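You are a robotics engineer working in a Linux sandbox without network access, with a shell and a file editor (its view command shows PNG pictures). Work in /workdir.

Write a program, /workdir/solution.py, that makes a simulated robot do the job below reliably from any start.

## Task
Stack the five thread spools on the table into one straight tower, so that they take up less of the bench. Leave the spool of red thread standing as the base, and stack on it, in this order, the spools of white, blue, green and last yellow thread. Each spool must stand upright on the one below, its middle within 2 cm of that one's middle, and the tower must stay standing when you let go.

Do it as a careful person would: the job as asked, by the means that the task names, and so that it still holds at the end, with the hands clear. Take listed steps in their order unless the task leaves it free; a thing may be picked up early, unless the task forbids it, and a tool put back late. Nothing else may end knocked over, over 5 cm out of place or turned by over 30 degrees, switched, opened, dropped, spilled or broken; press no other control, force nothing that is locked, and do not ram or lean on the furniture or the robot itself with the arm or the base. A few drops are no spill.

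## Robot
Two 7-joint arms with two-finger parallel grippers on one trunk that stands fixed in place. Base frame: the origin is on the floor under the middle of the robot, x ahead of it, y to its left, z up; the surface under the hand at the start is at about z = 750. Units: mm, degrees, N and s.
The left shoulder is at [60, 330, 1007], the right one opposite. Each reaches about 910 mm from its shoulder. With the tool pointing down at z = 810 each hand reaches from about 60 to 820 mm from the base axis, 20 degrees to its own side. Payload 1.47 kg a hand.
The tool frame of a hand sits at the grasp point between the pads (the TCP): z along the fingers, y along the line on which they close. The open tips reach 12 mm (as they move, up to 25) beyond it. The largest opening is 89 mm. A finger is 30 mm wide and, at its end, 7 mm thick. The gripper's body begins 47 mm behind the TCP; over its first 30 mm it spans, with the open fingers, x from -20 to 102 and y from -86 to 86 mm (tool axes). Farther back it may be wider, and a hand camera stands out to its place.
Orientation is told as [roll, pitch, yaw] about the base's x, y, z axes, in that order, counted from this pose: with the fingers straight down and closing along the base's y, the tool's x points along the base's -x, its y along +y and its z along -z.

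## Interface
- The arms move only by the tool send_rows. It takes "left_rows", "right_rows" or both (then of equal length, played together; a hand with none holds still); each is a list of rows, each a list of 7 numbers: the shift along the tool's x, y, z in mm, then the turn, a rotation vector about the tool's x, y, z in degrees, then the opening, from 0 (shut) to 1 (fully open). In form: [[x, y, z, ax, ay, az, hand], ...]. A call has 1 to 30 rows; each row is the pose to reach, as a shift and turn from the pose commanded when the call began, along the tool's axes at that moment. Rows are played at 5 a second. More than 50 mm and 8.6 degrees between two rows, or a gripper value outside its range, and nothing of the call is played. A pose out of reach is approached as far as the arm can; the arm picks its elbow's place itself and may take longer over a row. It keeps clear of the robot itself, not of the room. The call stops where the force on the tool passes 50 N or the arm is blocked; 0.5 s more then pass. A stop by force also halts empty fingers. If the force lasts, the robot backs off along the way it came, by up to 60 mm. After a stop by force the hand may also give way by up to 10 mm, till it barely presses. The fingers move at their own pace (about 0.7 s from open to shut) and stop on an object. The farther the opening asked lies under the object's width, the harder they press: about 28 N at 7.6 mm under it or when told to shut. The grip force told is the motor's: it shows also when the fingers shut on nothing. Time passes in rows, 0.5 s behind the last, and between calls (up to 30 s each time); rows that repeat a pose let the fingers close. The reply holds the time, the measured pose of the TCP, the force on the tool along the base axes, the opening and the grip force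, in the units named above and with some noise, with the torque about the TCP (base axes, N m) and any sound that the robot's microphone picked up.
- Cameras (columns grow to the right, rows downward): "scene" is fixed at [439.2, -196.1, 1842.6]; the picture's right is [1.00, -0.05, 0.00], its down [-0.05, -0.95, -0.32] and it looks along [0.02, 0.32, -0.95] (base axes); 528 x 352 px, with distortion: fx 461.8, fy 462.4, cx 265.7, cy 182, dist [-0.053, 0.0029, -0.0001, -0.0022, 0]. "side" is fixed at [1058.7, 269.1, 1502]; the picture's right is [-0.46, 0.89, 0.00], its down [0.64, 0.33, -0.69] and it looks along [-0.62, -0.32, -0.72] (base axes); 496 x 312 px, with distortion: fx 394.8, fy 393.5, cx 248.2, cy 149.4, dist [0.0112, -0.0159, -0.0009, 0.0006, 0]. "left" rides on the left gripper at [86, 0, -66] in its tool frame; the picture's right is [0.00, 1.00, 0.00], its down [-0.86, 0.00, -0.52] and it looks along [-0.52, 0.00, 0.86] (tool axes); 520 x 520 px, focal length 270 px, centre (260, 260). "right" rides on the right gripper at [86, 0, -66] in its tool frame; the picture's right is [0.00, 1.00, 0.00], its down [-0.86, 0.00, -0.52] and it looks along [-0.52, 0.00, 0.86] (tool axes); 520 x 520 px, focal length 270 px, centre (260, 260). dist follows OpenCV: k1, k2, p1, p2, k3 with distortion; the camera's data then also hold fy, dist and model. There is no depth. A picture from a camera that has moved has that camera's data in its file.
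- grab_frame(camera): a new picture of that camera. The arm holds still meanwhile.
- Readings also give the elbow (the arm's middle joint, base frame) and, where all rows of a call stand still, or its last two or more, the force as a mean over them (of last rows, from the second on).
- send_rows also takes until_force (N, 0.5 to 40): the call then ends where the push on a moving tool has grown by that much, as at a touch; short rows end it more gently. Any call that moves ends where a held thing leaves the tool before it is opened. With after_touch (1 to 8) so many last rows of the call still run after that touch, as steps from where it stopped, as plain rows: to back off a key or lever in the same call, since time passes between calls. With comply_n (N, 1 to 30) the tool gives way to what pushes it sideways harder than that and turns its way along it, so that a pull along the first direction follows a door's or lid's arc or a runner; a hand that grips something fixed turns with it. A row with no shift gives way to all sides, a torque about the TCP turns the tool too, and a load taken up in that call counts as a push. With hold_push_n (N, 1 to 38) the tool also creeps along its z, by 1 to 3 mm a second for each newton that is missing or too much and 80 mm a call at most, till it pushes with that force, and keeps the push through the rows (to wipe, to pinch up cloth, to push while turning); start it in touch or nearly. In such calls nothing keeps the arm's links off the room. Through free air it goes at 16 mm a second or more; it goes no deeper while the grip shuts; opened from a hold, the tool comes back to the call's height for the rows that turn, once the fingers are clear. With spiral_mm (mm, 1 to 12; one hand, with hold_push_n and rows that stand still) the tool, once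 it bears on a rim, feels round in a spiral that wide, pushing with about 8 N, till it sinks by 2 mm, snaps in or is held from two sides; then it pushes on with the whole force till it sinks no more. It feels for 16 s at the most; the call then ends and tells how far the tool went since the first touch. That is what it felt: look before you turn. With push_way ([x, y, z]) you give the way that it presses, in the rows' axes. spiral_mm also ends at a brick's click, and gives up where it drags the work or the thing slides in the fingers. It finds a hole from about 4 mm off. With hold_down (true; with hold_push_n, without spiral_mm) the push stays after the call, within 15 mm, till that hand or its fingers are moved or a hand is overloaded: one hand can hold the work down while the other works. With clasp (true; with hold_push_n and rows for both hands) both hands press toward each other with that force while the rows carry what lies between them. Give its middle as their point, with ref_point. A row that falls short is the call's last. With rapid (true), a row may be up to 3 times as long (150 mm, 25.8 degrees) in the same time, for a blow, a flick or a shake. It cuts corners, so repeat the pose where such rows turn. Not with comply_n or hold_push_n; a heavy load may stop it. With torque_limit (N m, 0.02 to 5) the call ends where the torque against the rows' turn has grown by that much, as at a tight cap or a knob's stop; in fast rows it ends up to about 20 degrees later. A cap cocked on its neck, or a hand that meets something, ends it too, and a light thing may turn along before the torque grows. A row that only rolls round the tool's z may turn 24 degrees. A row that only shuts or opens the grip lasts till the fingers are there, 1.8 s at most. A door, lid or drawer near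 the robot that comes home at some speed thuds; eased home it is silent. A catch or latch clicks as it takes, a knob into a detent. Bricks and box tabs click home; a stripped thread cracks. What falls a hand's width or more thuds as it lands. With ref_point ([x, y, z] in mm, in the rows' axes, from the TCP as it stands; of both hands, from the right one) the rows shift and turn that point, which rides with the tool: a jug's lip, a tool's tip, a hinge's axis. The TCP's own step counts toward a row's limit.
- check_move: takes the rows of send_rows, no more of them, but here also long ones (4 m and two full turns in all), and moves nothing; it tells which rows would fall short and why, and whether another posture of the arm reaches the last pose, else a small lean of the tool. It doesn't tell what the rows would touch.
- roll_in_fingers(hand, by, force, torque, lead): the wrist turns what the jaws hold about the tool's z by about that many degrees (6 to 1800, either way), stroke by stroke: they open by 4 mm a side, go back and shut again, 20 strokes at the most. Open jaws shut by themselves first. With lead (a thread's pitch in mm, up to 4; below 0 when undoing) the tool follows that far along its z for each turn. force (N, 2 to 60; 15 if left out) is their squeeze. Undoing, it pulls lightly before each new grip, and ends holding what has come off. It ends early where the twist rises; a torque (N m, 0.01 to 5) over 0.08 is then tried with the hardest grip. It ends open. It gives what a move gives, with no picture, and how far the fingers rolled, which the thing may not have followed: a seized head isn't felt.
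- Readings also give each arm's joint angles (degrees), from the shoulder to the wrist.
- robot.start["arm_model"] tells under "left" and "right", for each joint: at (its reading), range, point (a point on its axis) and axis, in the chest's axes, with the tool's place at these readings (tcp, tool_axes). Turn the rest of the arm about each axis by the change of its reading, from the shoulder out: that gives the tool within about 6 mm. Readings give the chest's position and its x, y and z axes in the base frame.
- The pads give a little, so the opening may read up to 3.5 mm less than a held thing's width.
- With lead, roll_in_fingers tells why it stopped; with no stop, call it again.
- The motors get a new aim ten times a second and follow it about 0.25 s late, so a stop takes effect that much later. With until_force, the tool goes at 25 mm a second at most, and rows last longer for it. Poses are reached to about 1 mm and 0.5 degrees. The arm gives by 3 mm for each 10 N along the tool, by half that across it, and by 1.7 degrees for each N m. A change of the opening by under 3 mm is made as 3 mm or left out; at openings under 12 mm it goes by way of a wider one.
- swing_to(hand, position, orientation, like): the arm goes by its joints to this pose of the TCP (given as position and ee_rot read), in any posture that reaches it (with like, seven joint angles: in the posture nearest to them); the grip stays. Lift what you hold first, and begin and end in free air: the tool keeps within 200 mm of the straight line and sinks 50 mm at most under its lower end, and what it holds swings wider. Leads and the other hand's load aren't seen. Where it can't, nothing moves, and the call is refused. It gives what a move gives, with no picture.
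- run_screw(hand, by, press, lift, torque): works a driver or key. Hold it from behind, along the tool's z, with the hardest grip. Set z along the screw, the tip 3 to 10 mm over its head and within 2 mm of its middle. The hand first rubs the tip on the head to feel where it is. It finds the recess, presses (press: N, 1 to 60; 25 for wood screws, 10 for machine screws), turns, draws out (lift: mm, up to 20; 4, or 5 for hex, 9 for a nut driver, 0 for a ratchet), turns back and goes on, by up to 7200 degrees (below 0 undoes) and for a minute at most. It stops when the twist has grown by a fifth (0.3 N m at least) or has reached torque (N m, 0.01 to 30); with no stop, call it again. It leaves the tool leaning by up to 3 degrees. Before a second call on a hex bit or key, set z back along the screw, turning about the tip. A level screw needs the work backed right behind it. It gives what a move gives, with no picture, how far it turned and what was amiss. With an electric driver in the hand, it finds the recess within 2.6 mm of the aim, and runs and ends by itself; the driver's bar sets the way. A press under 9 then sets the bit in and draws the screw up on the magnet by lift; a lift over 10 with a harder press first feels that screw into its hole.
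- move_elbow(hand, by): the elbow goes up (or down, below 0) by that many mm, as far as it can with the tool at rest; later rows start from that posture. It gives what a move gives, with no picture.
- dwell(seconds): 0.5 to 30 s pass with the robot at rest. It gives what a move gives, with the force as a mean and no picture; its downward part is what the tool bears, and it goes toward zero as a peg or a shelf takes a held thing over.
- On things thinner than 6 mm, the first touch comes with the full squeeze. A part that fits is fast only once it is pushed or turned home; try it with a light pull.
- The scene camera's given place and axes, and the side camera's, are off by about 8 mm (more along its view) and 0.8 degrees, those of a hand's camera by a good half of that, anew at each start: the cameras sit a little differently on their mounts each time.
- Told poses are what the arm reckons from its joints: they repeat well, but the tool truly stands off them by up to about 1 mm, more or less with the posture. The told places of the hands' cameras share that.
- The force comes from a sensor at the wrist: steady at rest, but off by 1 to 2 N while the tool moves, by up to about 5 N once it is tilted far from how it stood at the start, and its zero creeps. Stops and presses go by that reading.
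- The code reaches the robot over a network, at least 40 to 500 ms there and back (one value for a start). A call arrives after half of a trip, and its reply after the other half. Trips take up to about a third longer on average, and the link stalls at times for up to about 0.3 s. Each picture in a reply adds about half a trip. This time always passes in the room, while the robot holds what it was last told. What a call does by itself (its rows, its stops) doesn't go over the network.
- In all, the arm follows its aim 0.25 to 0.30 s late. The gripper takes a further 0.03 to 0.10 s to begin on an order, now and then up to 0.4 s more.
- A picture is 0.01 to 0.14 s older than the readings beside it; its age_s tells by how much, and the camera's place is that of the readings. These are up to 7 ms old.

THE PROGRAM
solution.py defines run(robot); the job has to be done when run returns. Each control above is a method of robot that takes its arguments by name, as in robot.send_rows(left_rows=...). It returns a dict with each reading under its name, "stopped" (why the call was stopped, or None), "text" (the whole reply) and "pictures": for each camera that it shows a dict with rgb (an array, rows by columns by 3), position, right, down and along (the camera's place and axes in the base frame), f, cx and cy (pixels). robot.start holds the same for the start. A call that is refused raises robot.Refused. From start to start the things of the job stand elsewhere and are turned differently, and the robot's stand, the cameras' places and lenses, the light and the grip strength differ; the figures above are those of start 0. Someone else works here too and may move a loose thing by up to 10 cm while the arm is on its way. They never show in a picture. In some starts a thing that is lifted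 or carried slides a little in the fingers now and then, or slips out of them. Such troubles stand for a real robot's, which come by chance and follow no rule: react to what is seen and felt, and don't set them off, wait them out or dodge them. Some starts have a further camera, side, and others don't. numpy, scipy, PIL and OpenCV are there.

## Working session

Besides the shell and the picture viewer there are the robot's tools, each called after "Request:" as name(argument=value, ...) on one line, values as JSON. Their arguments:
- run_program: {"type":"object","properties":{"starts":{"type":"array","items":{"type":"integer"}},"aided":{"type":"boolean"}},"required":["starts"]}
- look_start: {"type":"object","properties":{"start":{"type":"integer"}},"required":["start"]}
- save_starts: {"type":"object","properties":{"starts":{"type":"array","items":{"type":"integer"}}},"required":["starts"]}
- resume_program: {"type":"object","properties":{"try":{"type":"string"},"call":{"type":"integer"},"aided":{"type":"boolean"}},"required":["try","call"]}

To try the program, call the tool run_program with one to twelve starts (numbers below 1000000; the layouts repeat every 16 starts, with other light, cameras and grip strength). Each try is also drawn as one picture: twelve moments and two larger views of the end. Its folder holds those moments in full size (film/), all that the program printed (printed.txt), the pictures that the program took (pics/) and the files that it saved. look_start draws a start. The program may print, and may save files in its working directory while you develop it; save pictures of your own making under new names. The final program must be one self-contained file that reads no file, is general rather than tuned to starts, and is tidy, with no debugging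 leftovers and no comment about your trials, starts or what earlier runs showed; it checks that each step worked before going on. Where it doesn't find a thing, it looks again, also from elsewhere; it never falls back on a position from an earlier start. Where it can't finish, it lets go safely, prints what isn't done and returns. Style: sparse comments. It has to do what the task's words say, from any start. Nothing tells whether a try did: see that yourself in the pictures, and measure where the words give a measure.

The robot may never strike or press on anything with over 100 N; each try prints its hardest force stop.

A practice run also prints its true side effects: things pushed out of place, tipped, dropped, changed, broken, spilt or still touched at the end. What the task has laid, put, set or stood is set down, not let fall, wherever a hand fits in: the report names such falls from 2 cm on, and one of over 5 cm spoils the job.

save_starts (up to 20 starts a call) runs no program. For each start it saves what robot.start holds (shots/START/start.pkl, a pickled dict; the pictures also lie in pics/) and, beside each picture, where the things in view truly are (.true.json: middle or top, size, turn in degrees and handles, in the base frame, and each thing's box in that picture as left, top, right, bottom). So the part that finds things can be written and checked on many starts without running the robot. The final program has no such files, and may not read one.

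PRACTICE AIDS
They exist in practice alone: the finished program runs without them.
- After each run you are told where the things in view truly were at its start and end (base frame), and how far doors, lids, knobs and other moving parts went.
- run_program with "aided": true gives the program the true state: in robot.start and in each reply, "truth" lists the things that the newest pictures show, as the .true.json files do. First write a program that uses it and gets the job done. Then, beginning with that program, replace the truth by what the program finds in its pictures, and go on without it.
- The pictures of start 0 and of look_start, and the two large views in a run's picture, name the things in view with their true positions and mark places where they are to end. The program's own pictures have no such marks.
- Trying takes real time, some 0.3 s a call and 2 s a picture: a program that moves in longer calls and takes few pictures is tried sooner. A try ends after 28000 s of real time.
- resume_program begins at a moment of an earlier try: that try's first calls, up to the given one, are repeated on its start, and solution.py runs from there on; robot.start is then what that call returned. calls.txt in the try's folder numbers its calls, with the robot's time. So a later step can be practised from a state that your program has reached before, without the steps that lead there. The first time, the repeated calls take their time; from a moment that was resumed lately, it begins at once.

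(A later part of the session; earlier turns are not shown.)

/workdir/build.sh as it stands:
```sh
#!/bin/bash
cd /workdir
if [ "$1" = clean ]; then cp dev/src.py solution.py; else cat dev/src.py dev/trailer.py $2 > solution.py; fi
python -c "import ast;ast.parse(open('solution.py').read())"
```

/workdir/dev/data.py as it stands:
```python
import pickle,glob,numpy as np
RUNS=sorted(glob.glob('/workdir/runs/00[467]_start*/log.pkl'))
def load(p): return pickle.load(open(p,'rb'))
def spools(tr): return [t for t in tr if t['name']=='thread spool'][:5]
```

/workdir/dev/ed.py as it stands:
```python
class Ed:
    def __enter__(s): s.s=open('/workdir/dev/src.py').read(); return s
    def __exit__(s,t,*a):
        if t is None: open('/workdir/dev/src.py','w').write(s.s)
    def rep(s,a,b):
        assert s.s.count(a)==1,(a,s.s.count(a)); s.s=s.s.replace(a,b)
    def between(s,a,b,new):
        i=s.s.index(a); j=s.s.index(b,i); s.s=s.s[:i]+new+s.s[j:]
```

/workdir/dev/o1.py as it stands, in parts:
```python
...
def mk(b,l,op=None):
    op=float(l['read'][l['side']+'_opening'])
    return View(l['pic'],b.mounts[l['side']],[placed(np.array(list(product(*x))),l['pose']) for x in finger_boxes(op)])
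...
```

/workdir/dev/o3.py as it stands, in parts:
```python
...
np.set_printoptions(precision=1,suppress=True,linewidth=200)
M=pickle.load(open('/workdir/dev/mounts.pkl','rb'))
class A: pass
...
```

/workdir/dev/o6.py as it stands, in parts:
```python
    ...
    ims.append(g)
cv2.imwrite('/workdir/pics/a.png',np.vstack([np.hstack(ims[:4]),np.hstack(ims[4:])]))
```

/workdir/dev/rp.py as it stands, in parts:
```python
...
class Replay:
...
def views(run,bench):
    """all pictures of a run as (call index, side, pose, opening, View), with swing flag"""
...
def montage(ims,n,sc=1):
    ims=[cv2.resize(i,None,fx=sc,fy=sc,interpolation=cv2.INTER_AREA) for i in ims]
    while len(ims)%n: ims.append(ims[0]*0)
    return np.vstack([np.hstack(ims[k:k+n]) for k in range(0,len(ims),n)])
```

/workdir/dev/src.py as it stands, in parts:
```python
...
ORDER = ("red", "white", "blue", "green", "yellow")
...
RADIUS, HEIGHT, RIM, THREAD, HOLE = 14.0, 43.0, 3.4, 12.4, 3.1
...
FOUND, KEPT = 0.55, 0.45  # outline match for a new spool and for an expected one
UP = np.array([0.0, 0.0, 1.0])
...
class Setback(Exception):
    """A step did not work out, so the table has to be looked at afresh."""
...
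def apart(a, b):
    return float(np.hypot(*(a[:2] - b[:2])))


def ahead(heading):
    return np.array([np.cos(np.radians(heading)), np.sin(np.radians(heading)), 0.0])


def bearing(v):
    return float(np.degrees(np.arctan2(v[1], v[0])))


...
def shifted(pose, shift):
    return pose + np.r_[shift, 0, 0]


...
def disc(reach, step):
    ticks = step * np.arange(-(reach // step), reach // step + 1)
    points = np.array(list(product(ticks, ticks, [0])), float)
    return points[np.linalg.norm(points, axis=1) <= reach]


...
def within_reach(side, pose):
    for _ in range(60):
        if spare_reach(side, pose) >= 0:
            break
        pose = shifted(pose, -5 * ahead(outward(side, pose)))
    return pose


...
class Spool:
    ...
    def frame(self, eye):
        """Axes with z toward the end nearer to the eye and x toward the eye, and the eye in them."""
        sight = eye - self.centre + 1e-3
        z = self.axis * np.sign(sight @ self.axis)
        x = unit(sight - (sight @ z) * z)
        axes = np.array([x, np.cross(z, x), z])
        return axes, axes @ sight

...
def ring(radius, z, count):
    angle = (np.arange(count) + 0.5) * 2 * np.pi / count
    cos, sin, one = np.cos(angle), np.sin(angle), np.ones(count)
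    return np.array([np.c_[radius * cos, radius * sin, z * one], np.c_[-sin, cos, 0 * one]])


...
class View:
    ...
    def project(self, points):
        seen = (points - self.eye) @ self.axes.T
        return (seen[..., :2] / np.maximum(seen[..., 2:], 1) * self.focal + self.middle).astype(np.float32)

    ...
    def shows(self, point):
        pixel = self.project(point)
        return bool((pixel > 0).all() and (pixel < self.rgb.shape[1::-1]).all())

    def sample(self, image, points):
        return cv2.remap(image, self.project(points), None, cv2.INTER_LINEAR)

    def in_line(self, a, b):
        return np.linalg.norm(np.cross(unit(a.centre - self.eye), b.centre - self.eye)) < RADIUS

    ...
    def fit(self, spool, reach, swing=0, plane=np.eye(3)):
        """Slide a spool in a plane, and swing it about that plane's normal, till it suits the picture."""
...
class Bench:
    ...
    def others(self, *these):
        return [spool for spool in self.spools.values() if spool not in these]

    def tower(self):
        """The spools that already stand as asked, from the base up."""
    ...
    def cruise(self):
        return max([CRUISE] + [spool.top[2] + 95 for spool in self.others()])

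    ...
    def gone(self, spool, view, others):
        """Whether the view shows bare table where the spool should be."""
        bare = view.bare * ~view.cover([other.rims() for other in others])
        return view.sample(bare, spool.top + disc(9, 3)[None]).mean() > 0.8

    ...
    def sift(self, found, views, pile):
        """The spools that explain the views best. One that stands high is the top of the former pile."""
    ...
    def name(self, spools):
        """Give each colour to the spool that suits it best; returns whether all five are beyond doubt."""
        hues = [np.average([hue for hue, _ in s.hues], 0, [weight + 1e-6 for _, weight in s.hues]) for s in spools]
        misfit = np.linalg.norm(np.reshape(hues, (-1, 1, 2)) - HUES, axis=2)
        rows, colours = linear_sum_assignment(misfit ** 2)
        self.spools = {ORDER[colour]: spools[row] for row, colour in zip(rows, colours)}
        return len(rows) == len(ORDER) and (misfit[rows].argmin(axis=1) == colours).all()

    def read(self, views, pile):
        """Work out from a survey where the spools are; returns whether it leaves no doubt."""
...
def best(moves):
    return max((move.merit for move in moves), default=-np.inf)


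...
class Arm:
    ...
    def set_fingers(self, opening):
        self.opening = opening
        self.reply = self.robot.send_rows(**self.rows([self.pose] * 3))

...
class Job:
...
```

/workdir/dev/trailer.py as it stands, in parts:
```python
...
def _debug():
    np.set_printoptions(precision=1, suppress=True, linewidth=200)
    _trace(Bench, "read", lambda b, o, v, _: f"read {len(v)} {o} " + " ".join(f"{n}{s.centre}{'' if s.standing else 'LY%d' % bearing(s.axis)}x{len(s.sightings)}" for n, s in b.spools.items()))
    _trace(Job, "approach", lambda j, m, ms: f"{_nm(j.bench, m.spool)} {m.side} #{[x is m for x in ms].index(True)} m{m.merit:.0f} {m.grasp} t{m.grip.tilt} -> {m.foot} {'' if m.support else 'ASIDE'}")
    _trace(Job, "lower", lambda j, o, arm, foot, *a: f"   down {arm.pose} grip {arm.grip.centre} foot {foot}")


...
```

```bash
cd /workdir; python - <<'E'
import sys; sys.path.insert(0,'dev')
from ed import Ed
with Ed() as e:
    e.between("    def sift(self","    def name(self",'''    def sift(self, found, views):
        """The spools that explain the views best. One that stands high is the top of the pile."""
        spools = []
        for spool in sorted(found, key=lambda spool: -spool.evidence):
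            own = [view for view, _ in spool.sightings if not any(view.in_line(spool, other) for other in spools)]
            under = [other for other in spools if apart(spool.centre, other.centre) < 22]
            rest = [other for other in spools if other not in under]
            if (len(own) < 3 or any(other.level >= spool.level for other in under)
                    or (spool.level and any(other.level for other in rest))):
                continue
            covers = [other for other in found if apart(spool.centre, other.centre) > 22]
            if any(self.gone(spool, view, covers) for view in views[views.index(own[-1]) + 1:]):
                continue
            for below in self.pile[:spool.level]:
                move = (spool.centre - self.pile[:spool.level + 1][-1].centre) * [1, 1, 0]
                rest.append(Spool(below.centre + move * (np.linalg.norm(move) > RADIUS), hues=below.hues))
            spools = rest + [spool]
        return spools

''')
    e.rep("def read(self, views, pile):","def read(self, views):")
    e.rep('''        table = np.array(list(product(range(400''','''        if len(self.spools) == len(ORDER):
            self.pile = self.tower()
        table = np.array(list(product(range(400''')
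    e.rep("[UP], 18), views, []))","[UP], 18), views))")
    e.rep("for below in pile[:len(ORDER) - 1]:","for below in self.pile[:len(ORDER) - 1]:")
    e.s=e.s.replace("self.sift(found, views, pile)","self.sift(found, views)")
    e.rep("        self.landmarks = []\n","        self.landmarks, self.pile = [], []\n")
    e.rep("for spool in self.others()])\n\n    def sight","for spool in self.others() + self.pile])\n\n    def sight")
    e.rep("views, pile, z = [], self.bench.tower(), self.bench.cruise()","views, z = [], self.bench.cruise()")
    e.rep("self.bench.read(views, pile)","self.bench.read(views)")
E
sed -i 's/lambda b, o, v, _:/lambda b, o, v:/' dev/trailer.py
cat > dev/drop.py <<'E'


_put, _dropped = Job.put, []


def _put_drop(self, arm, foot, support=None):
    rng = np.random.default_rng(int(abs(arm.robot.start["left_position"][0]) * 10))
    when = int(rng.integers(1, 4))
    if not _dropped and support and support.level + 1 >= when:
        _dropped.append(1)
        p = shifted(arm.pose, 25 * UP)
        arm.move(p)
        p = p.copy(); p[4] += 50 if p[4] < 15 else -50
        arm.move(within_reach(arm.side, p))
        arm.grip = arm.load = None
        arm.set_fingers(44)
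        arm.robot.dwell(seconds=2)
        raise Setback("TEST DROP")
    return _put(self, arm, foot, support)


Job.put = _put_drop
E
./build.sh debug dev/drop.py; grep -n "def read" -A18 dev/src.py
```

```text
466:    def read(self, views):
467-        """Work out from a survey where the spools are; returns whether it leaves no doubt."""
468-        if len(self.spools) == len(ORDER):
469-            self.pile = self.tower()
470-        table = np.array(list(product(range(400, 1001, 40), range(-480, 481, 40), [TABLE])))
471-        if not self.landmarks:
472-            self.adjust(self.sift(self.propose(views, table + HEIGHT / 2 * UP, [UP], 18), views))
473-        found = self.propose(views, table + HEIGHT / 2 * UP, [UP])
474-        for below in self.pile[:len(ORDER) - 1]:
475-            found += self.propose(views, below.centre + HEIGHT * UP + disc(120, 40), [UP])
476-        spools = self.sift(found, views)
477-        if len(spools) < len(ORDER):
478-            found += self.propose(views, table + RADIUS * UP, [ahead(angle) for angle in range(0, 180, 15)])
479-            spools = self.sift(found, views)
480-        self.adjust(spools)
481-        return self.name(spools)
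482-
483-    def map_obstacles(self, views):
484-        """Carve out the space through which at least two views see the table, or a spool."""
--
720:    def reading(self, name):
721-        return np.array(self.reply[f"{self.side}_{name}"])
722-
723-    def sync(self):
724-        axes = Rotation.from_euler("xyz", self.reading("ee_rot"), degrees=True).as_matrix() @ FLIP
725-        heading = self.pose[3] + (bearing(axes[:, 1]) + 270 - self.pose[3]) % 360 - 180
726-        self.pose = np.r_[self.reading("position"), heading, np.degrees(np.arctan2(axes[2, 0], -axes[2, 2]))]
727-
728-    def rows(self, path):
729-        axes = orient(self.pose)
730-        rows = [np.r_[(pose - self.pose)[:3] @ axes, Rotation.from_matrix(axes.T @ orient(pose)).as_rotvec(degrees=True),
731-                      self.opening / FULL_OPENING].tolist() for pose in path]
732-        return {f"{self.side}_rows": rows}
733-
734-    def holds(self):
735-        return 20 < self.reading("opening") < self.grip.opening - 5
736-
737-    def swing(self, pose):
738-        """Go through free air into the posture that leaves the joints most room; returns whether it went."""
```

Request:
run_program(starts=[7,1,2], aided=true)

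```text
start 7: the program ran to its end; ended at 444 s after 212 calls; force stops 0; side effects: boxed spool tipped; picture: runs/009_start7/film.png
truly, at the start (base frame, mm): thread spool middle [727.0, -264.0, 771.0], turned 33.0 degrees; thread spool middle [460.0, -158.0, 771.0], turned -100.0 degrees; thread spool middle [654.0, 219.0, 771.0], turned -145.0 degrees; thread spool middle [486.0, -110.0, 771.0], turned -137.0 degrees; thread spool middle [573.0, -22.0, 771.0], turned -106.0 degrees
truly, at the end (base frame, mm): thread spool middle [461.0, -158.0, 814.0], turned 65.0 degrees; thread spool middle [460.0, -158.0, 771.0], turned -100.0 degrees; thread spool middle [462.0, -157.0, 857.0], turned -149.0 degrees; thread spool middle [462.0, -157.0, 900.0], turned 174.0 degrees; thread spool middle [462.0, -157.0, 943.0], turned -122.0 degrees
truly, parts that move: spares box lid turns from 0 (shut) to 150 (open) degrees: -0 at the start, -0 to -0 on the way, -0 at the end; zip bag flap turns from 0 (shut) to 120 (open) degrees: -0 at the start, -0 to -0 on the way, -0 at the end; valve nut turns from 0 (shut) to 720 (open) degrees: 0 at the start, 0 to 0 on the way, 0 at the end; zip bag flap turns from 0 (shut) to 120 (open) degrees: -0 at the start, -0 to -0 on the way, -0 at the end; zip bag flap turns from 0 (shut) to 120 (open) degrees: -0 at the start, -0 to -0 on the way, -0 at the end; tester button slides from 0 (shut) to 2 (open) mm: -0 at the start, -0 to -0 on the way, -0 at the end; reader switch slides from 0 (shut) to 12 (open) mm: 0 at the start, 0 to 0 on the way, 0 at the end; zip bag flap turns from 0 (shut) to 120 (open) degrees: -0 at the start, -0 to -0 on the way, -0 at the end
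read 10 True yellow[573.6 -21.8 771.5]x10 green[ 486.8 -109.4  771.5]x7 blue[655.  219.1 771.5]x5 red[ 460.5 -157.4  771.5]x5 white[ 726.7 -263.2  771.5]x6
['white'] right #0 m29 [ 726.7 -263.2  784.     5.7    0. ] t0 -> [ 460.5 -157.4  793. ] 
   stop 36 stopped in row 26 (right hand): the force on the tool changed by as much as was asked; the
   down [ 460.8 -157.3  827.5   38.    -0.1] grip [ 0.1 -0.  12.5] foot [ 460.4 -157.3  793. ]
['green'] left #0 m24 [ 486.5 -109.7  784.  -120.9   10. ] t10 -> [670.   5. 750.] ASIDE
Looking again: the spool is not between the fingers.
read 10 True yellow[573.5 -21.6 771.5]x10 green[ 486.7 -109.4  771.5]x7 blue[654.9 219.2 771.5]x5 red[ 460.4 -157.4  771.5]x0 white[ 460.7 -156.7  814.5]x5
['green'] right #0 m21 [ 486.7 -109.4  784.    57.3    0. ] t0 -> [670.   5. 750.] ASIDE
   stop 89 stopped in row 27 (right hand): the force on the tool changed by as much as was asked; the
   down [670.    4.9 784.6  29.    0. ] grip [ 0.3  0.  12.5] foot [670.   5. 750.]
['blue'] left #0 m28 [654.9 219.2 784.  -10.6  10. ] t10 -> [ 460.7 -156.8  836. ] 
Looking again: TEST DROP.
read 10 True yellow[573.5 -21.6 771.5]x10 green[670.2   5.1 771.5]x10 blue[702.9 210.9 764. ]LY167x7 red[ 460.4 -157.4  771.5]x0 white[ 460.7 -156.6  814.5]x5
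['blue'] left #0 m28 [685.3 214.6 778.  -12.   60. ] t-30 -> [600.  80. 750.] ASIDE
   stop 148 stopped in row 28 (left hand): the force on the tool changed by as much as was asked; the 
   down [605.4  66.7 789.  -69.7 -29.9] grip [-3.1 -0.  22.6] foot [600.  80. 750.]
['blue'] left #0 m30 [601.   80.5 784.  -24.8   0. ] t0 -> [ 460.7 -156.7  836. ] 
   stop 167 stopped in row 28 (left hand): the force on the tool changed by as much as was asked; the 
   down [ 461.2 -157.7  870.1  -50.5    0.1] grip [-0.2 -0.  12.5] foot [ 460.9 -157.1  836. ]
['green'] left #0 m30 [670.3   5.1 784.  -28.    0. ] t0 -> [ 461.9 -156.9  879. ] 
   stop 186 stopped in row 29 (left hand): the force on the tool changed by as much as was asked; the 
   down [ 461.3 -157.5  910.3  -50.5    0.2] grip [ 0.   0.  12.5] foot [ 461.3 -157.2  879. ]
['yellow'] left #0 m30 [573.6 -21.7 784.  -34.4   0. ] t0 -> [ 461.8 -156.5  922. ] 
   stop 205 stopped in row 28 (left hand): the force on the tool changed by as much as was asked; the 
   down [ 461.8 -157.6  955.7  -50.4    0. ] grip [ 0.1  0.  12.5] foot [ 461.3 -156.9  922. ]
The tower stands: red, white, blue, green, yellow.

start 1: the program ran to its end; ended at 303 s after 173 calls; force stops 0; side effects: none; picture: runs/009_start1/film.png
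truly, at the start (base frame, mm): thread spool middle [619.0, -19.0, 771.0], turned 164.0 degrees; thread spool middle [580.0, 97.0, 771.0], turned 92.0 degrees; thread spool middle [681.0, -36.0, 771.0], turned -117.0 degrees; thread spool middle [806.0, 49.0, 771.0], turned 86.0 degrees; thread spool middle [752.0, -118.0, 771.0], turned -71.0 degrees; bare sensor board middle [772.0, -447.0, 753.0], turned -95.0 degrees; sensor board middle [856.0, -81.0, 753.0], turned -77.0 degrees; tester button middle [800.0, -493.0, 774.0], slid to -0.0 (shut 0.0, open 2.0); old coin cell middle [850.0, -56.0, 753.0], turned -77.0 degrees; new coin cell middle [761.0, -552.0, 753.0], turned -50.0 degrees
truly, at the end (base frame, mm): thread spool middle [581.0, 97.0, 814.0], turned -179.0 degrees; thread spool middle [580.0, 97.0, 771.0], turned 92.0 degrees; thread spool middle [581.0, 96.0, 857.0], turned -102.0 degrees; thread spool middle [581.0, 96.0, 900.0], turned 82.0 degrees; thread spool middle [581.0, 98.0, 943.0], turned -49.0 degrees
truly, parts that move: tester button slides from 0 (shut) to 2 (open) mm: -0 at the start, -0 to -0 on the way, -0 at the end; spares box lid turns from 0 (shut) to 150 (open) degrees: -0 at the start, -0 to -0 on the way, -0 at the end; valve nut turns from 0 (shut) to 720 (open) degrees: 0 at the start, 0 to 0 on the way, 0 at the end; zip bag flap turns from 0 (shut) to 120 (open) degrees: -0 at the start, -0 to -0 on the way, -0 at the end; zip bag flap turns from 0 (shut) to 120 (open) degrees: -0 at the start, -0 to -0 on the way, -0 at the end; zip bag flap turns from 0 (shut) to 120 (open) degrees: -0 at the start, -0 to -0 on the way, -0 at the end; zip bag flap turns from 0 (shut) to 120 (open) degrees: -0 at the start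, -0 to -0 on the way, -0 at the end
read 10 True white[619.5 -19.  771.5]x10 red[581.2  96.6 771.5]x8 blue[681.4 -36.  771.5]x9 yellow[ 752.  -117.7  771.5]x8 green[805.8  48.6 771.5]x7
['white'] left #0 m30 [619.5 -19.  784.  -32.    0. ] t0 -> [581.2  96.6 793. ] 
Looking again: TEST DROP.
read 10 True white[625.7 -32.7 771.5]x10 red[581.1  96.4 771.5]x8 blue[681.4 -36.2 771.5]x9 yellow[ 752.1 -118.1  771.5]x8 green[805.6  48.6 771.5]x7
['white'] left #0 m30 [625.7 -32.7 784.  -32.7   0. ] t0 -> [581.1  96.4 793. ] 
Looking again: the spool is not the one expected under the hand.
read 10 True white[575.3   0.4 771.5]x10 red[581.2  96.5 771.5]x8 blue[681.4 -36.1 771.5]x9 yellow[ 752.1 -118.   771.5]x8 green[805.6  48.6 771.5]x7
['white'] left #0 m30 [575.3   0.4 784.  -32.6   0. ] t0 -> [581.2  96.5 793. ] 
   stop 106 stopped in row 26 (left hand): the force on the tool changed by as much as was asked; the 
   down [581.   96.3 827.6 -23.9   0.1] grip [ 0.2  0.  12.5] foot [580.9  96.7 793. ]
['blue'] right #0 m30 [681.4 -36.  784.   25.3   0. ] t0 -> [581.4  96.7 836. ] 
   stop 126 stopped in row 27 (right hand): the force on the tool changed by as much as was asked; the
   down [580.8  96.8 870.3  39.4  -0. ] grip [ 0.4 -0.  12.5] foot [580.9  97.2 836. ]
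['green'] left #0 m22 [805.5  48.7 784.  -20.7  30. ] t30 -> [580.4  97.4 879. ] 
   stop 146 stopped in row 28 (left hand): the force on the tool changed by as much as was asked; the 
   down [581.6  96.6 913.2 -24.2  30. ] grip [-6.7 -0.  10.5] foot [580.8  96.8 879. ]
['yellow'] right #0 m28 [ 752.  -117.9  784.    17.    10. ] t10 -> [581.8  95.8 922. ] 
   stop 166 stopped in row 28 (right hand): the force on the tool changed by as much as was asked; the
   down [581.4  97.  955.8  39.3  10.1] grip [-2.2 -0.  12.3] foot [581.1  96.9 922. ]
The tower stands: red, white, blue, green, yellow.

start 2: the program ran to its end; ended at 275 s after 161 calls; force stops 0; side effects: none; picture: runs/009_start2/film.png
truly, at the start (base frame, mm): thread spool middle [709.0, 36.0, 771.0], turned 52.0 degrees; thread spool middle [611.0, -122.0, 771.0], turned 50.0 degrees; thread spool middle [680.0, 86.0, 771.0], turned -95.0 degrees; thread spool middle [736.0, 196.0, 771.0], turned -13.0 degrees; thread spool middle [668.0, -140.0, 771.0], turned 85.0 degrees
truly, at the end (base frame, mm): thread spool middle [611.0, -124.0, 814.0], turned 52.0 degrees; thread spool middle [611.0, -122.0, 771.0], turned 50.0 degrees; thread spool middle [611.0, -124.0, 857.0], turned -101.0 degrees; thread spool middle [611.0, -124.0, 900.0], turned -42.0 degrees; thread spool middle [611.0, -122.0, 943.0], turned 119.0 degrees
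truly, parts that move: spares box lid turns from 0 (shut) to 150 (open) degrees: -0 at the start, -0 to -0 on the way, -0 at the end; zip bag flap turns from 0 (shut) to 120 (open) degrees: -0 at the start, -0 to -0 on the way, -0 at the end; valve nut turns from 0 (shut) to 720 (open) degrees: 0 at the start, 0 to 0 on the way, 0 at the end; zip bag flap turns from 0 (shut) to 120 (open) degrees: -0 at the start, -0 to -0 on the way, -0 at the end; zip bag flap turns from 0 (shut) to 120 (open) degrees: -0 at the start, -0 to -0 on the way, -0 at the end; tester button slides from 0 (shut) to 2 (open) mm: -0 at the start, -0 to -0 on the way, -0 at the end
read 10 True blue[679.5  86.6 771.5]x9 red[ 610.1 -121.8  771.5]x9 yellow[ 667.3 -139.9  771.5]x7 green[735.6 196.7 771.5]x7 white[708.3  36.8 771.5]x9
['white'] left #0 m27 [708.3  36.8 784.  -39.3  10. ] t10 -> [ 610.1 -121.8  793. ] 
   stop 38 stopped in row 26 (left hand): the force on the tool changed by as much as was asked; the 
   down [ 610.2 -122.   827.4  -39.3    9.9] grip [-2.1  0.  12.3] foot [ 610.2 -121.6  793. ]
['yellow'] right #0 m27 [ 667.4 -139.6  784.   -12.6    0. ] t0 -> [620.  20. 750.] ASIDE
   stop 58 stopped in row 26 (right hand): the force on the tool changed by as much as was asked; the
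   down [620.3  20.3 784.3  31.9  -0.1] grip [-0.1 -0.  12.5] foot [620.  20. 750.]
['blue'] right #0 m28 [679.3  86.6 784.   33.9  10. ] t10 -> [ 609.9 -123.   836. ] 
Looking again: TEST DROP.
read 10 True yellow[620.   21.1 771.5]x10 blue[688.5 102.  771.5]x8 green[735.3 196.6 771.5]x7 red[ 610.3 -121.7  771.5]x0 white[ 609.7 -123.4  814.5]x6
['blue'] left #0 m28 [688.5 102.  784.  -19.9  10. ] t10 -> [ 609.7 -123.4  836. ] 
   stop 115 stopped in row 28 (left hand): the force on the tool changed by as much as was asked; the 
   down [ 610.6 -123.   870.   -39.3    9.9] grip [-2.4  0.  12.3] foot [ 610.  -122.5  836. ]
['green'] left #0 m28 [735.4 196.7 784.  -11.2  10. ] t10 -> [ 610.3 -123.   879. ] 
   stop 134 stopped in row 27 (left hand): the force on the tool changed by as much as was asked; the 
   down [ 610.8 -122.6  912.6  -39.3   10. ] grip [-2.8 -0.  12.2] foot [ 610.2 -122.4  879. ]
['yellow'] right #0 m30 [620.1  21.2 784.   32.1   0. ] t0 -> [ 609.7 -123.1  922. ] 
   stop 154 stopped in row 28 (right hand): the force on the tool changed by as much as was asked; the
   down [ 611.2 -121.7  955.5   20.8   -0.1] grip [-0.4  0.  12.5] foot [ 610.6 -122.1  922. ]
The tower stands: red, white, blue, green, yellow.
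```

View /workdir/runs/009_start7/film.png

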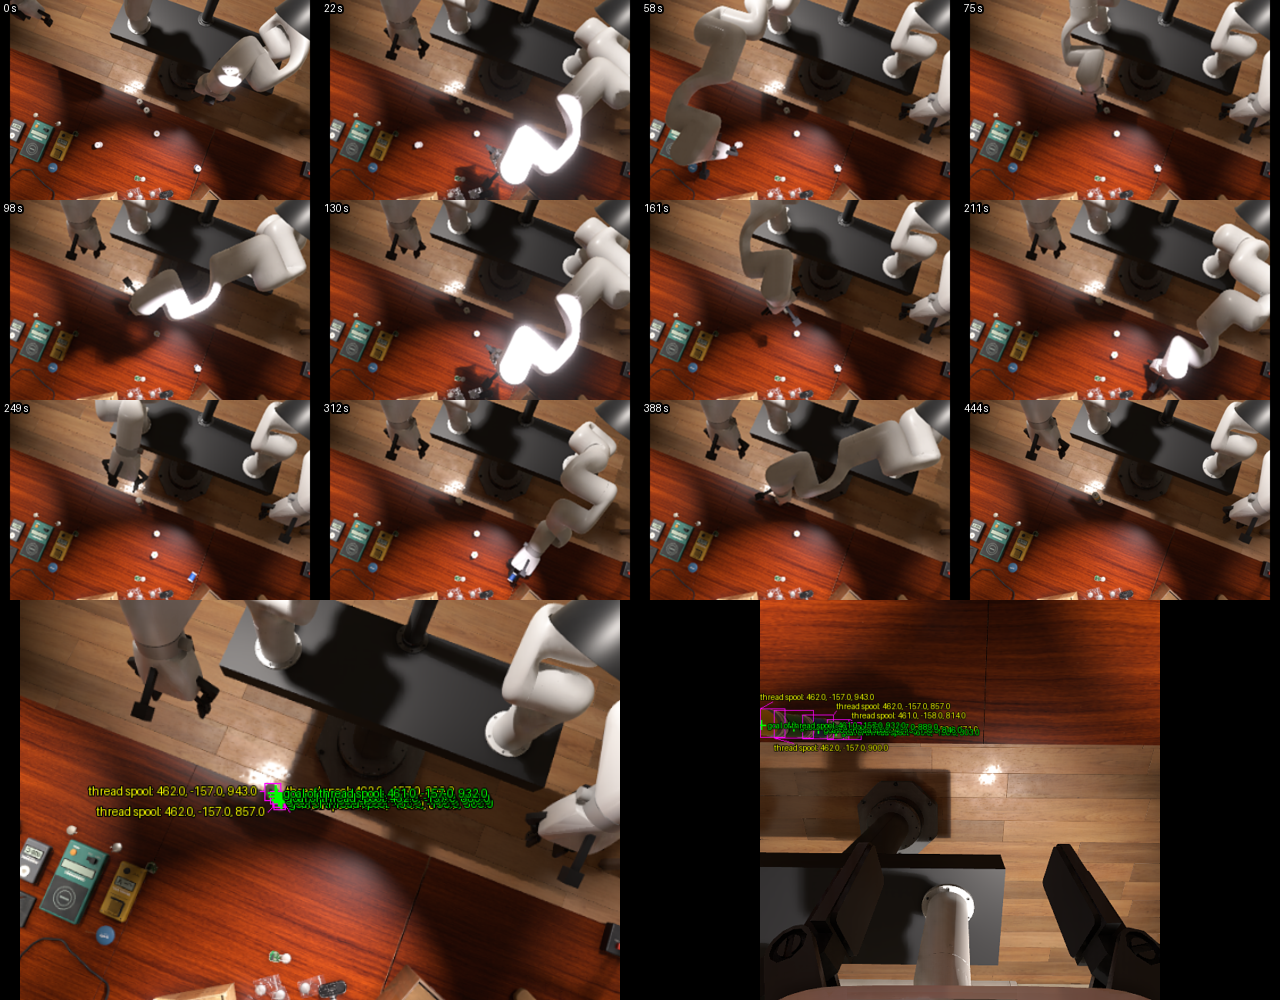

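```bash
cd /workdir; cat > /tmp/a.py <<'E'
import sys; sys.path[:0]=['/workdir/dev']
from rp import *
r=Replay('009_start7'); last={}
for i,(n,k,o,ref) in enumerate([('s',0,r.start,0)]+r.log):
    if isinstance(o,dict) and o.get('truth'):
        for t in o['truth']:
            if 'spool' in t['name'] and t['name']!='thread spool':
                s=str({a:b for a,b in t.items() if a not in('box',)})
                if last.get(t['name'])!=s: print(i,s)
                last[t['name']]=s
print(set(t['name'] for n,k,o,ref in r.log if isinstance(o,dict) for t in o.get('truth') or []))
E
python /tmp/a.py | cut -c1-900 | head -30
```

```text
{'bare sensor board', 'spares box', 'valve nut', 'chipboard offcut', 'cell tester', 'old coin cell', 'reader switch', 'spares box lid', 'zip bag flap', 'thread spool', 'new coin cell', 'desoldering braid reel', 'tester button', 'sensor board', 'open tyre sensor', 'parcel box lid', 'empty sensor housing', 'zip bag'}
```

```bash
cd /workdir; cat > /tmp/a.py <<'E'
import sys; sys.path[:0]=['/workdir/dev']
from rp import *
for run in ('009_start7','009_start1','009_start2'):
  r=Replay(run); last=None
  for i,(n,k,o,ref) in enumerate([('s',0,r.start,0)]+r.log):
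    if isinstance(o,dict) and o.get('truth'):
        T=[t for t in o['truth'] if t['name']=='thread spool']
        if i==0: print(T[0])
        s=[(t['tilt']) for t in T]
        if s!=last: print(i,s,[t['centre'] for t in T if t['tilt']>5])
        last=s
E
python /tmp/a.py | cut -c1-900 | head -60
```

```text
{'name': 'thread spool', 'centre': [727.0, -264.0, 771.0], 'size': [28.0, 28.0, 43.0], 'yaw': 33.0, 'tilt': 0, 'foot_top_z': [750.0, 793.0]}
0 [0, 0, 0, 0, 0] []
4 [0, 0, 0, 0, 0, 0] []
5 [0, 0, 0, 0, 0] []
56 [0, 0, 0, 0, 0, 0] []
57 [0, 0, 0, 0, 0] []
107 [0, 0, 50, 0, 0] [[664.0, 218.0, 801.0]]
108 [0, 0, 90, 0, 0] [[701.0, 211.0, 764.0]]
114 [0, 0, 90, 0, 0, 0] [[701.0, 211.0, 764.0]]
115 [0, 0, 90, 0, 0] [[701.0, 211.0, 764.0]]
145 [0, 0, 180, 0, 0] [[599.0, 80.0, 804.0]]
164 [0, 0, 179, 0, 0] [[437.0, -128.0, 889.0]]
169 [0, 0, 180, 0, 0] [[461.0, -157.0, 857.0]]
{'name': 'thread spool', 'centre': [619.0, -19.0, 771.0], 'size': [28.0, 28.0, 43.0], 'yaw': 164.0, 'tilt': 0, 'foot_top_z': [750.0, 793.0]}
0 [0, 0, 0, 0, 0] []
36 [50, 0, 0, 0, 0] [[627.0, -25.0, 801.0]]
37 [0, 0, 0, 0, 0] []
102 [1, 0, 0, 0, 0] []
108 [0, 0, 0, 0, 0] []
143 [0, 0, 0, 1, 0] []
147 [0, 0, 0, 0, 0] []
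162 [0, 0, 0, 0, 1] []
166 [0, 0, 0, 0, 0] []
{'name': 'thread spool', 'centre': [709.0, 36.0, 771.0], 'size': [28.0, 28.0, 43.0], 'yaw': 52.0, 'tilt': 0, 'foot_top_z': [750.0, 793.0]}
0 [0, 0, 0, 0, 0] []
75 [0, 0, 50, 0, 0] [[687.0, 92.0, 802.0]]
76 [0, 0, 0, 0, 0] []
111 [0, 0, 1, 0, 0] []
112 [0, 0, 0, 0, 0] []
```

```bash
cd /workdir; cat > /tmp/a.py <<'E'
import sys; sys.path[:0]=['/workdir/dev']
from rp import *
r=Replay('009_start7')
for i in (3,55,113): print([t for t in r.log[i][2]['truth'] if t['name']=='thread spool'][5:])
b=Bench(); V=views('009_start7',b); ims=[]
for v in V:
    T=[t for t in r.log[v.i][2]['truth'] if t['name']=='thread spool']; t=T[2]; c=np.array(t['centre'])
    d=np.linalg.norm(c-v.eye)
    if d<215 and v.shows(c) and v.i<171:
        u=v.project(c); h=int(30*270/d); im=np.pad(v.rgb,((150,150),(150,150),(0,0)))[int(u[1])+150-h:int(u[1])+150+h,int(u[0])+150-h:int(u[0])+150+h,::-1]
        im=(255*(im/max(60,np.percentile(im,99))).clip(0,1)**.7).astype(np.uint8)
        im=cv2.resize(im,(440,440),interpolation=cv2.INTER_CUBIC); cv2.putText(im,f"{v.i} tilt {t['tilt']}",(5,15),0,.5,(0,255,255),1); ims.append(im)
cv2.imwrite('/workdir/pics/a.png',montage(ims,4))
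E
python /tmp/a.py
```

```text
[{'name': 'thread spool', 'centre': [829.0, 353.0, 774.0], 'size': [28.0, 28.0, 43.0], 'yaw': -90.0, 'tilt': 0, 'foot_top_z': [753.0, 796.0]}]
[{'name': 'thread spool', 'centre': [829.0, 353.0, 774.0], 'size': [28.0, 28.0, 43.0], 'yaw': -90.0, 'tilt': 0, 'foot_top_z': [753.0, 796.0]}]
[{'name': 'thread spool', 'centre': [829.0, 353.0, 774.0], 'size': [28.0, 28.0, 43.0], 'yaw': -90.0, 'tilt': 0, 'foot_top_z': [753.0, 796.0]}]
```

View /workdir/pics/a.png

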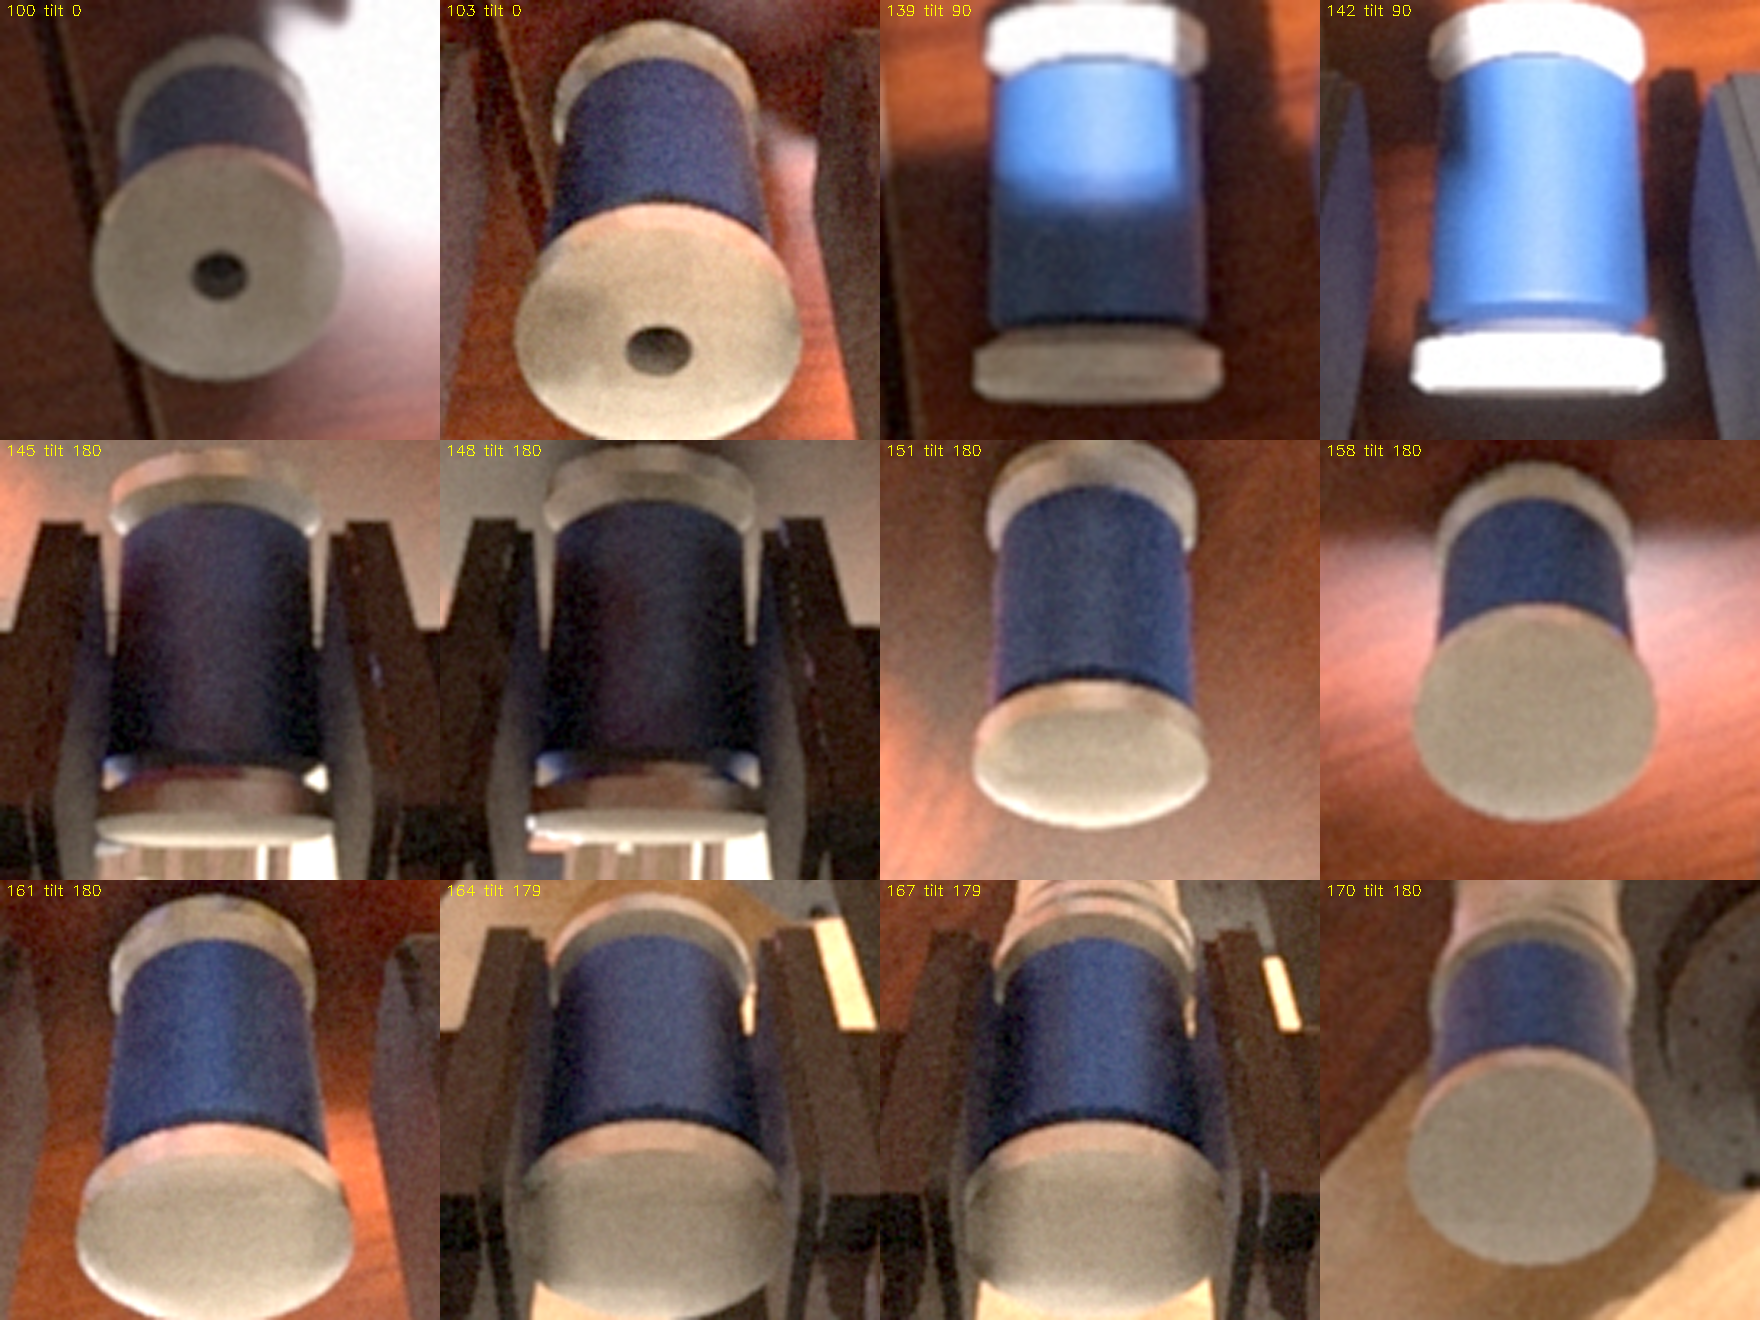

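```bash
cd /workdir; cat > /tmp/a.py <<'E'
import sys; sys.path[:0]=['/workdir/dev']
from rp import *
r=Replay('009_start7'); last={}
for i,(n,k,o,ref) in enumerate(r.log):
    if isinstance(o,dict) and o.get('truth'):
        for t in o['truth']:
            if 'box' in t['name']:
                s=(t['centre'],t['yaw'],t['tilt'],t['size'])
                if last.get(t['name'])!=s: print(i,t['name'],s)
                last[t['name']]=s
for i in range(128,156):
    n,k,o,ref=r.log[i]
    print(i,n,[ (a,o[a]) for a in ('left_position','left_wrist_force','left_joint angles') if a in o], [t['centre'] for t in o.get('truth',[]) if t['name']=='spares box'], o['text'][-100:] if 'sound' in o.get('text','') else '')
E
python /tmp/a.py | cut -c1-300
```

```text
Traceback (most recent call last):
  File "/tmp/a.py", line 8, in <module>
    s=(t['centre'],t['yaw'],t['tilt'],t['size'])
                   ~^^^^^^^
KeyError: 'yaw'
```

```bash
cd /workdir; sed -i "s/s=(t\['centre'\],t\['yaw'\],t\['tilt'\],t\['size'\])/s=(t['centre'],t.get('yaw'),t.get('tilt'),t.get('size'))/" /tmp/a.py; python /tmp/a.py | cut -c1-300
```

```text
1 spares box lid ([820.0, 326.0, 898.0], None, None, None)
3 spares box ([822.0, 334.0, 825.0], -21.0, 0, [170.0, 200.0, 150.0])
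22 parcel box lid ([1020.0, -134.0, 841.0], None, None, None)
128 grab_frame [] [] 
129 swing_to [('left_position', [379.8, 359.7, 1070.1]), ('left_wrist_force', [0.1, -0.3, 0.1]), ('left_joint angles', [-6.0, -43.7, -0.3, 140.9, 1.5, 68.1, -6.8])] [] 
130 grab_frame [] [] 
131 swing_to [('left_position', [380.1, 359.7, 1070.0]), ('left_wrist_force', [0.1, -0.3, 0.2]), ('left_joint angles', [-6.0, -43.7, -0.3, 140.9, 1.5, 68.0, -6.8])] [] 
132 grab_frame [] [] 
133 swing_to [('left_position', [380.0, 359.7, 1069.8]), ('left_wrist_force', [0.2, 0.0, -0.1]), ('left_joint angles', [-6.0, -43.7, -0.3, 140.9, 1.5, 68.0, -6.8])] [] 
134 swing_to [('left_position', [685.3, 214.7, 1000.3]), ('left_wrist_force', [0.1, 0.5, -0.5]), ('left_joint angles', [22.6, 12.9, -17.4, 129.2, -18.8, -22.6, 17.6])] [[822.0, 334.0, 825.0]] 
135 check_move [] [[822.0, 334.0, 825.0]] 
136 send_rows [('left_position', [685.1, 214.6, 1000.3]), ('left_wrist_force', [-0.1, 0.3, -0.1]), ('left_joint angles', [22.5, 12.9, -17.2, 129.2, -18.8, -22.7, 17.7])] [[822.0, 334.0, 825.0]] 
137 grab_frame [] [[822.0, 334.0, 825.0]] 
138 send_rows [('left_position', [685.7, 214.3, 832.7]), ('left_wrist_force', [0.2, 0.2, -0.4]), ('left_joint angles', [22.7, 39.9, -16.5, 126.5, -9.5, -46.1, 14.8])] [[822.0, 334.0, 825.0]] 
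139 grab_frame [] [[822.0, 334.0, 825.0]] 
140 send_rows [('left_position', [685.7, 214.5, 832.9]), ('left_wrist_force', [0.3, 0.1, -0.3]), ('left_joint angles', [22.7, 39.9, -16.5, 126.5, -9.5, -46.1, 14.8])] [[822.0, 334.0, 825.0]] 
141 send_rows [('left_position', [685.2, 214.1, 778.4]), ('left_wrist_force', [0.3, 0.2, -0.1]), ('left_joint angles', [22.9, 49.8, -16.4, 122.3, -7.6, -51.5, 15.7])] [[822.0, 334.0, 825.0]] 
142 grab_frame [] [[822.0, 334.0, 825.0]] 
143 send_rows [('left_position', [685.2, 214.3, 778.5]), ('left_wrist_force', [0.3, -0.1, 0.0]), ('left_joint angles', [22.9, 49.8, -16.4, 122.3, -7.6, -51.5, 15.7])] [[822.0, 334.0, 825.0]] 
144 send_rows [('left_position', [604.3, 66.9, 821.2]), ('left_wrist_force', [0.2, 0.0, -0.2]), ('left_joint angles', [18.1, 65.6, 37.3, 46.6, -47.0, 103.4, -24.6])] [] 
145 grab_frame [] [] 
146 send_rows [('left_position', [604.6, 66.7, 821.5]), ('left_wrist_force', [0.3, 0.0, -0.5]), ('left_joint angles', [18.1, 65.5, 37.3, 46.6, -47.0, 103.4, -24.6])] [] 
147 send_rows [('left_position', [605.4, 66.7, 789.0]), ('left_wrist_force', [-0.1, -0.1, 0.5]), ('left_joint angles', [18.0, 67.8, 36.4, 47.7, -47.2, 100.2, -23.6])] [] 
148 grab_frame [] [] 
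149 send_rows [('left_position', [605.4, 66.7, 789.0]), ('left_wrist_force', [0.2, -0.2, -0.1]), ('left_joint angles', [17.9, 67.8, 36.4, 47.8, -47.2, 100.2, -23.6])] [] 
150 send_rows [('left_position', [605.0, 66.9, 843.9]), ('left_wrist_force', [0.4, -0.1, -0.4]), ('left_joint angles', [19.2, 64.2, 36.1, 44.6, -45.7, 105.5, -26.0])] [] 
151 grab_frame [] [] 
152 send_rows [('left_position', [573.8, 81.9, 1000.4]), ('left_wrist_force', [0.1, -0.2, 0.0]), ('left_joint angles', [21.4, 51.9, 35.1, 39.3, -42.2, 120.2, -31.6])] [[822.0, 334.0, 825.0]] 
153 swing_to [('left_position', [600.9, 80.9, 999.9]), ('left_wrist_force', [0.3, 0.0, -0.3]), ('left_joint angles', [24.8, 24.5, -0.1, 79.1, 0.2, 76.6, -0.1])] [[822.0, 334.0, 825.0]] 
154 check_move [] [[822.0, 334.0, 825.0]] 
155 send_rows [('left_position', [601.1, 80.8, 1000.0]), ('left_wrist_force', [0.2, 0.1, 0.0]), ('left_joint angles', [24.8, 24.4, -0.1, 79.2, 0.2, 76.5, -0.2])] [[822.0, 334.0, 825.0]] 
```

```bash
cd /workdir; python - <<'E'
import sys; sys.path.insert(0,'dev')
from ed import Ed
with Ed() as e:
    e.rep('''    def hue(self, spool):''','''    def head(self, spool):
        """A vote for the way to the spool's top end, which alone has a hole."""
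        axes, eye = spool.frame(self.eye)
        end = spool.centre + HEIGHT / 2 * axes[2]
        light = np.log(self.rgb.mean(axis=2, dtype=np.float32) + 8)
        middle, face = (self.sample(light, end + points[None] @ axes) for points in (disc(3, 1), ring(8, 0, 16)[0]))
        contrast = np.percentile(face, 25) - middle.min()
        width = 2 * HOLE * self.focal * (eye[2] - HEIGHT / 2) / np.sum((end - self.eye) ** 2)
        self.dbg = contrast, width
        return axes[2] * np.clip(contrast / 0.12 - 1, -1, 1) * np.clip(width - 2, 0, 8)

    def hue(self, spool):''')
E
cat > /tmp/a.py <<'E'
import sys; sys.path[:0]=['/workdir/dev']
from o1 import *
from rp import Replay,views,montage
M=pickle.load(open('/workdir/dev/mounts.pkl','rb'))
R=[];ims=[]
def add(v,T,tag):
    for t in T:
        c=np.array(t['centre'])+.3*UP
        if any(apart(np.array(o['centre']),c)<20 and o['centre'][2]>c[2]+5 for o in T) or not v.shows(c): continue
        if t['tilt']<3 or t['tilt']>177: sc,s=v.fit(Spool(c),6)
        elif abs(t['tilt']-90)<3:
            sc,s=max((v.fit(Spool(c,ahead(a)),6,10) for a in range(0,180,20)),key=lambda x:x[0])
        else: continue
        if sc<FOUND: continue
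        v.head(s); R.append((t['tilt'],*v.dbg))
        if 80<t['tilt']<100: print(tag,s.centre,round(bearing(s.frame(v.eye)[0][2])),round(sc,2),np.round(v.dbg,2).tolist())
        elif t['tilt']<3 and v.dbg[0]<.15 and v.dbg[1]>2:
            u=v.project(s.top); im=np.pad(v.rgb,((50,50),(50,50),(0,0)))[int(u[1])+20:int(u[1])+80,int(u[0])+20:int(u[0])+80,::-1]
            im=cv2.resize(im,(180,180)); cv2.putText(im,'%.2f %.1f'%v.dbg,(5,15),0,.5,(0,255,255),1); ims.append(im)
for (p,side),m in M.items():
    b=Bench(); b.mounts[side][:]=m
    for i,l in enumerate(load(p)['log']):
        if l['side']==side: add(mk(b,l),spools(l['truth']),(p.split('/')[-2],i))
r=Replay('009_start7'); b=Bench(); V=views('009_start7',b); b.read(V[:10])
for v in V: add(v,[t for t in r.log[v.i][2]['truth'] if t['name']=='thread spool'][:5],v.i)
R=np.array(R); np.set_printoptions(precision=2)
for lo,hi in((0,2),(2,3),(3,4),(4,6),(6,10),(10,50)):
    for nm,m in(('up',R[:,0]<3),('inv',R[:,0]>177)):
        x=R[m&(R[:,2]>=lo)&(R[:,2]<hi),1]
        if len(x): print(lo,hi,nm,len(x),np.percentile(x,[0,1,5,50,95,100]))
cv2.imwrite('/workdir/pics/a.png',montage(ims[:40],10))
E
python /tmp/a.py
```

```text
112 [704.2 211.5 764.3] 170 0.72 [-0.01, 1.75]
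114 [703.5 211.  764.3] 168 0.65 [-0.1, 1.18]
116 [703.2 211.2 764.3] 170 0.68 [-0.06, -0.19]
118 [704.8 212.2 764.3] 170 0.65 [0.01, 0.5]
120 [701.8 211.8 764.3] -13 0.71 [0.0, 0.18]
128 [702.5 209.5 764.3] 175 0.68 [-0.02, -0.1]
130 [702.8 210.8 764.3] 172 0.59 [-0.09, 0.62]
137 [702.8 211.8 764.3] 167 0.65 [-0.24, 0.14]
139 [702.8 211.2 764.3] 168 0.68 [0.05, 0.55]
142 [702.5 211.  764.3] 168 0.63 [-0.02, 1.22]
0 2 up 4 [0.   0.   0.   0.09 0.42 0.46]
0 2 inv 2 [-0.12 -0.12 -0.12 -0.1  -0.08 -0.08]
2 3 up 89 [-3.88 -0.47  0.    0.43  1.71  2.06]
3 4 up 229 [-5.46 -1.92  0.01  0.55  1.98  2.43]
4 6 up 446 [-5.17 -0.1   0.24  0.87  2.19  2.47]
6 10 up 226 [-4.39 -0.46  0.27  1.45  2.34  2.86]
6 10 inv 4 [-0.02 -0.02 -0.02  0.01  0.01  0.01]
10 50 up 452 [-0.    0.03  0.56  1.67  2.21  2.48]
10 50 inv 1 [0.04 0.04 0.04 0.04 0.04 0.04]
```

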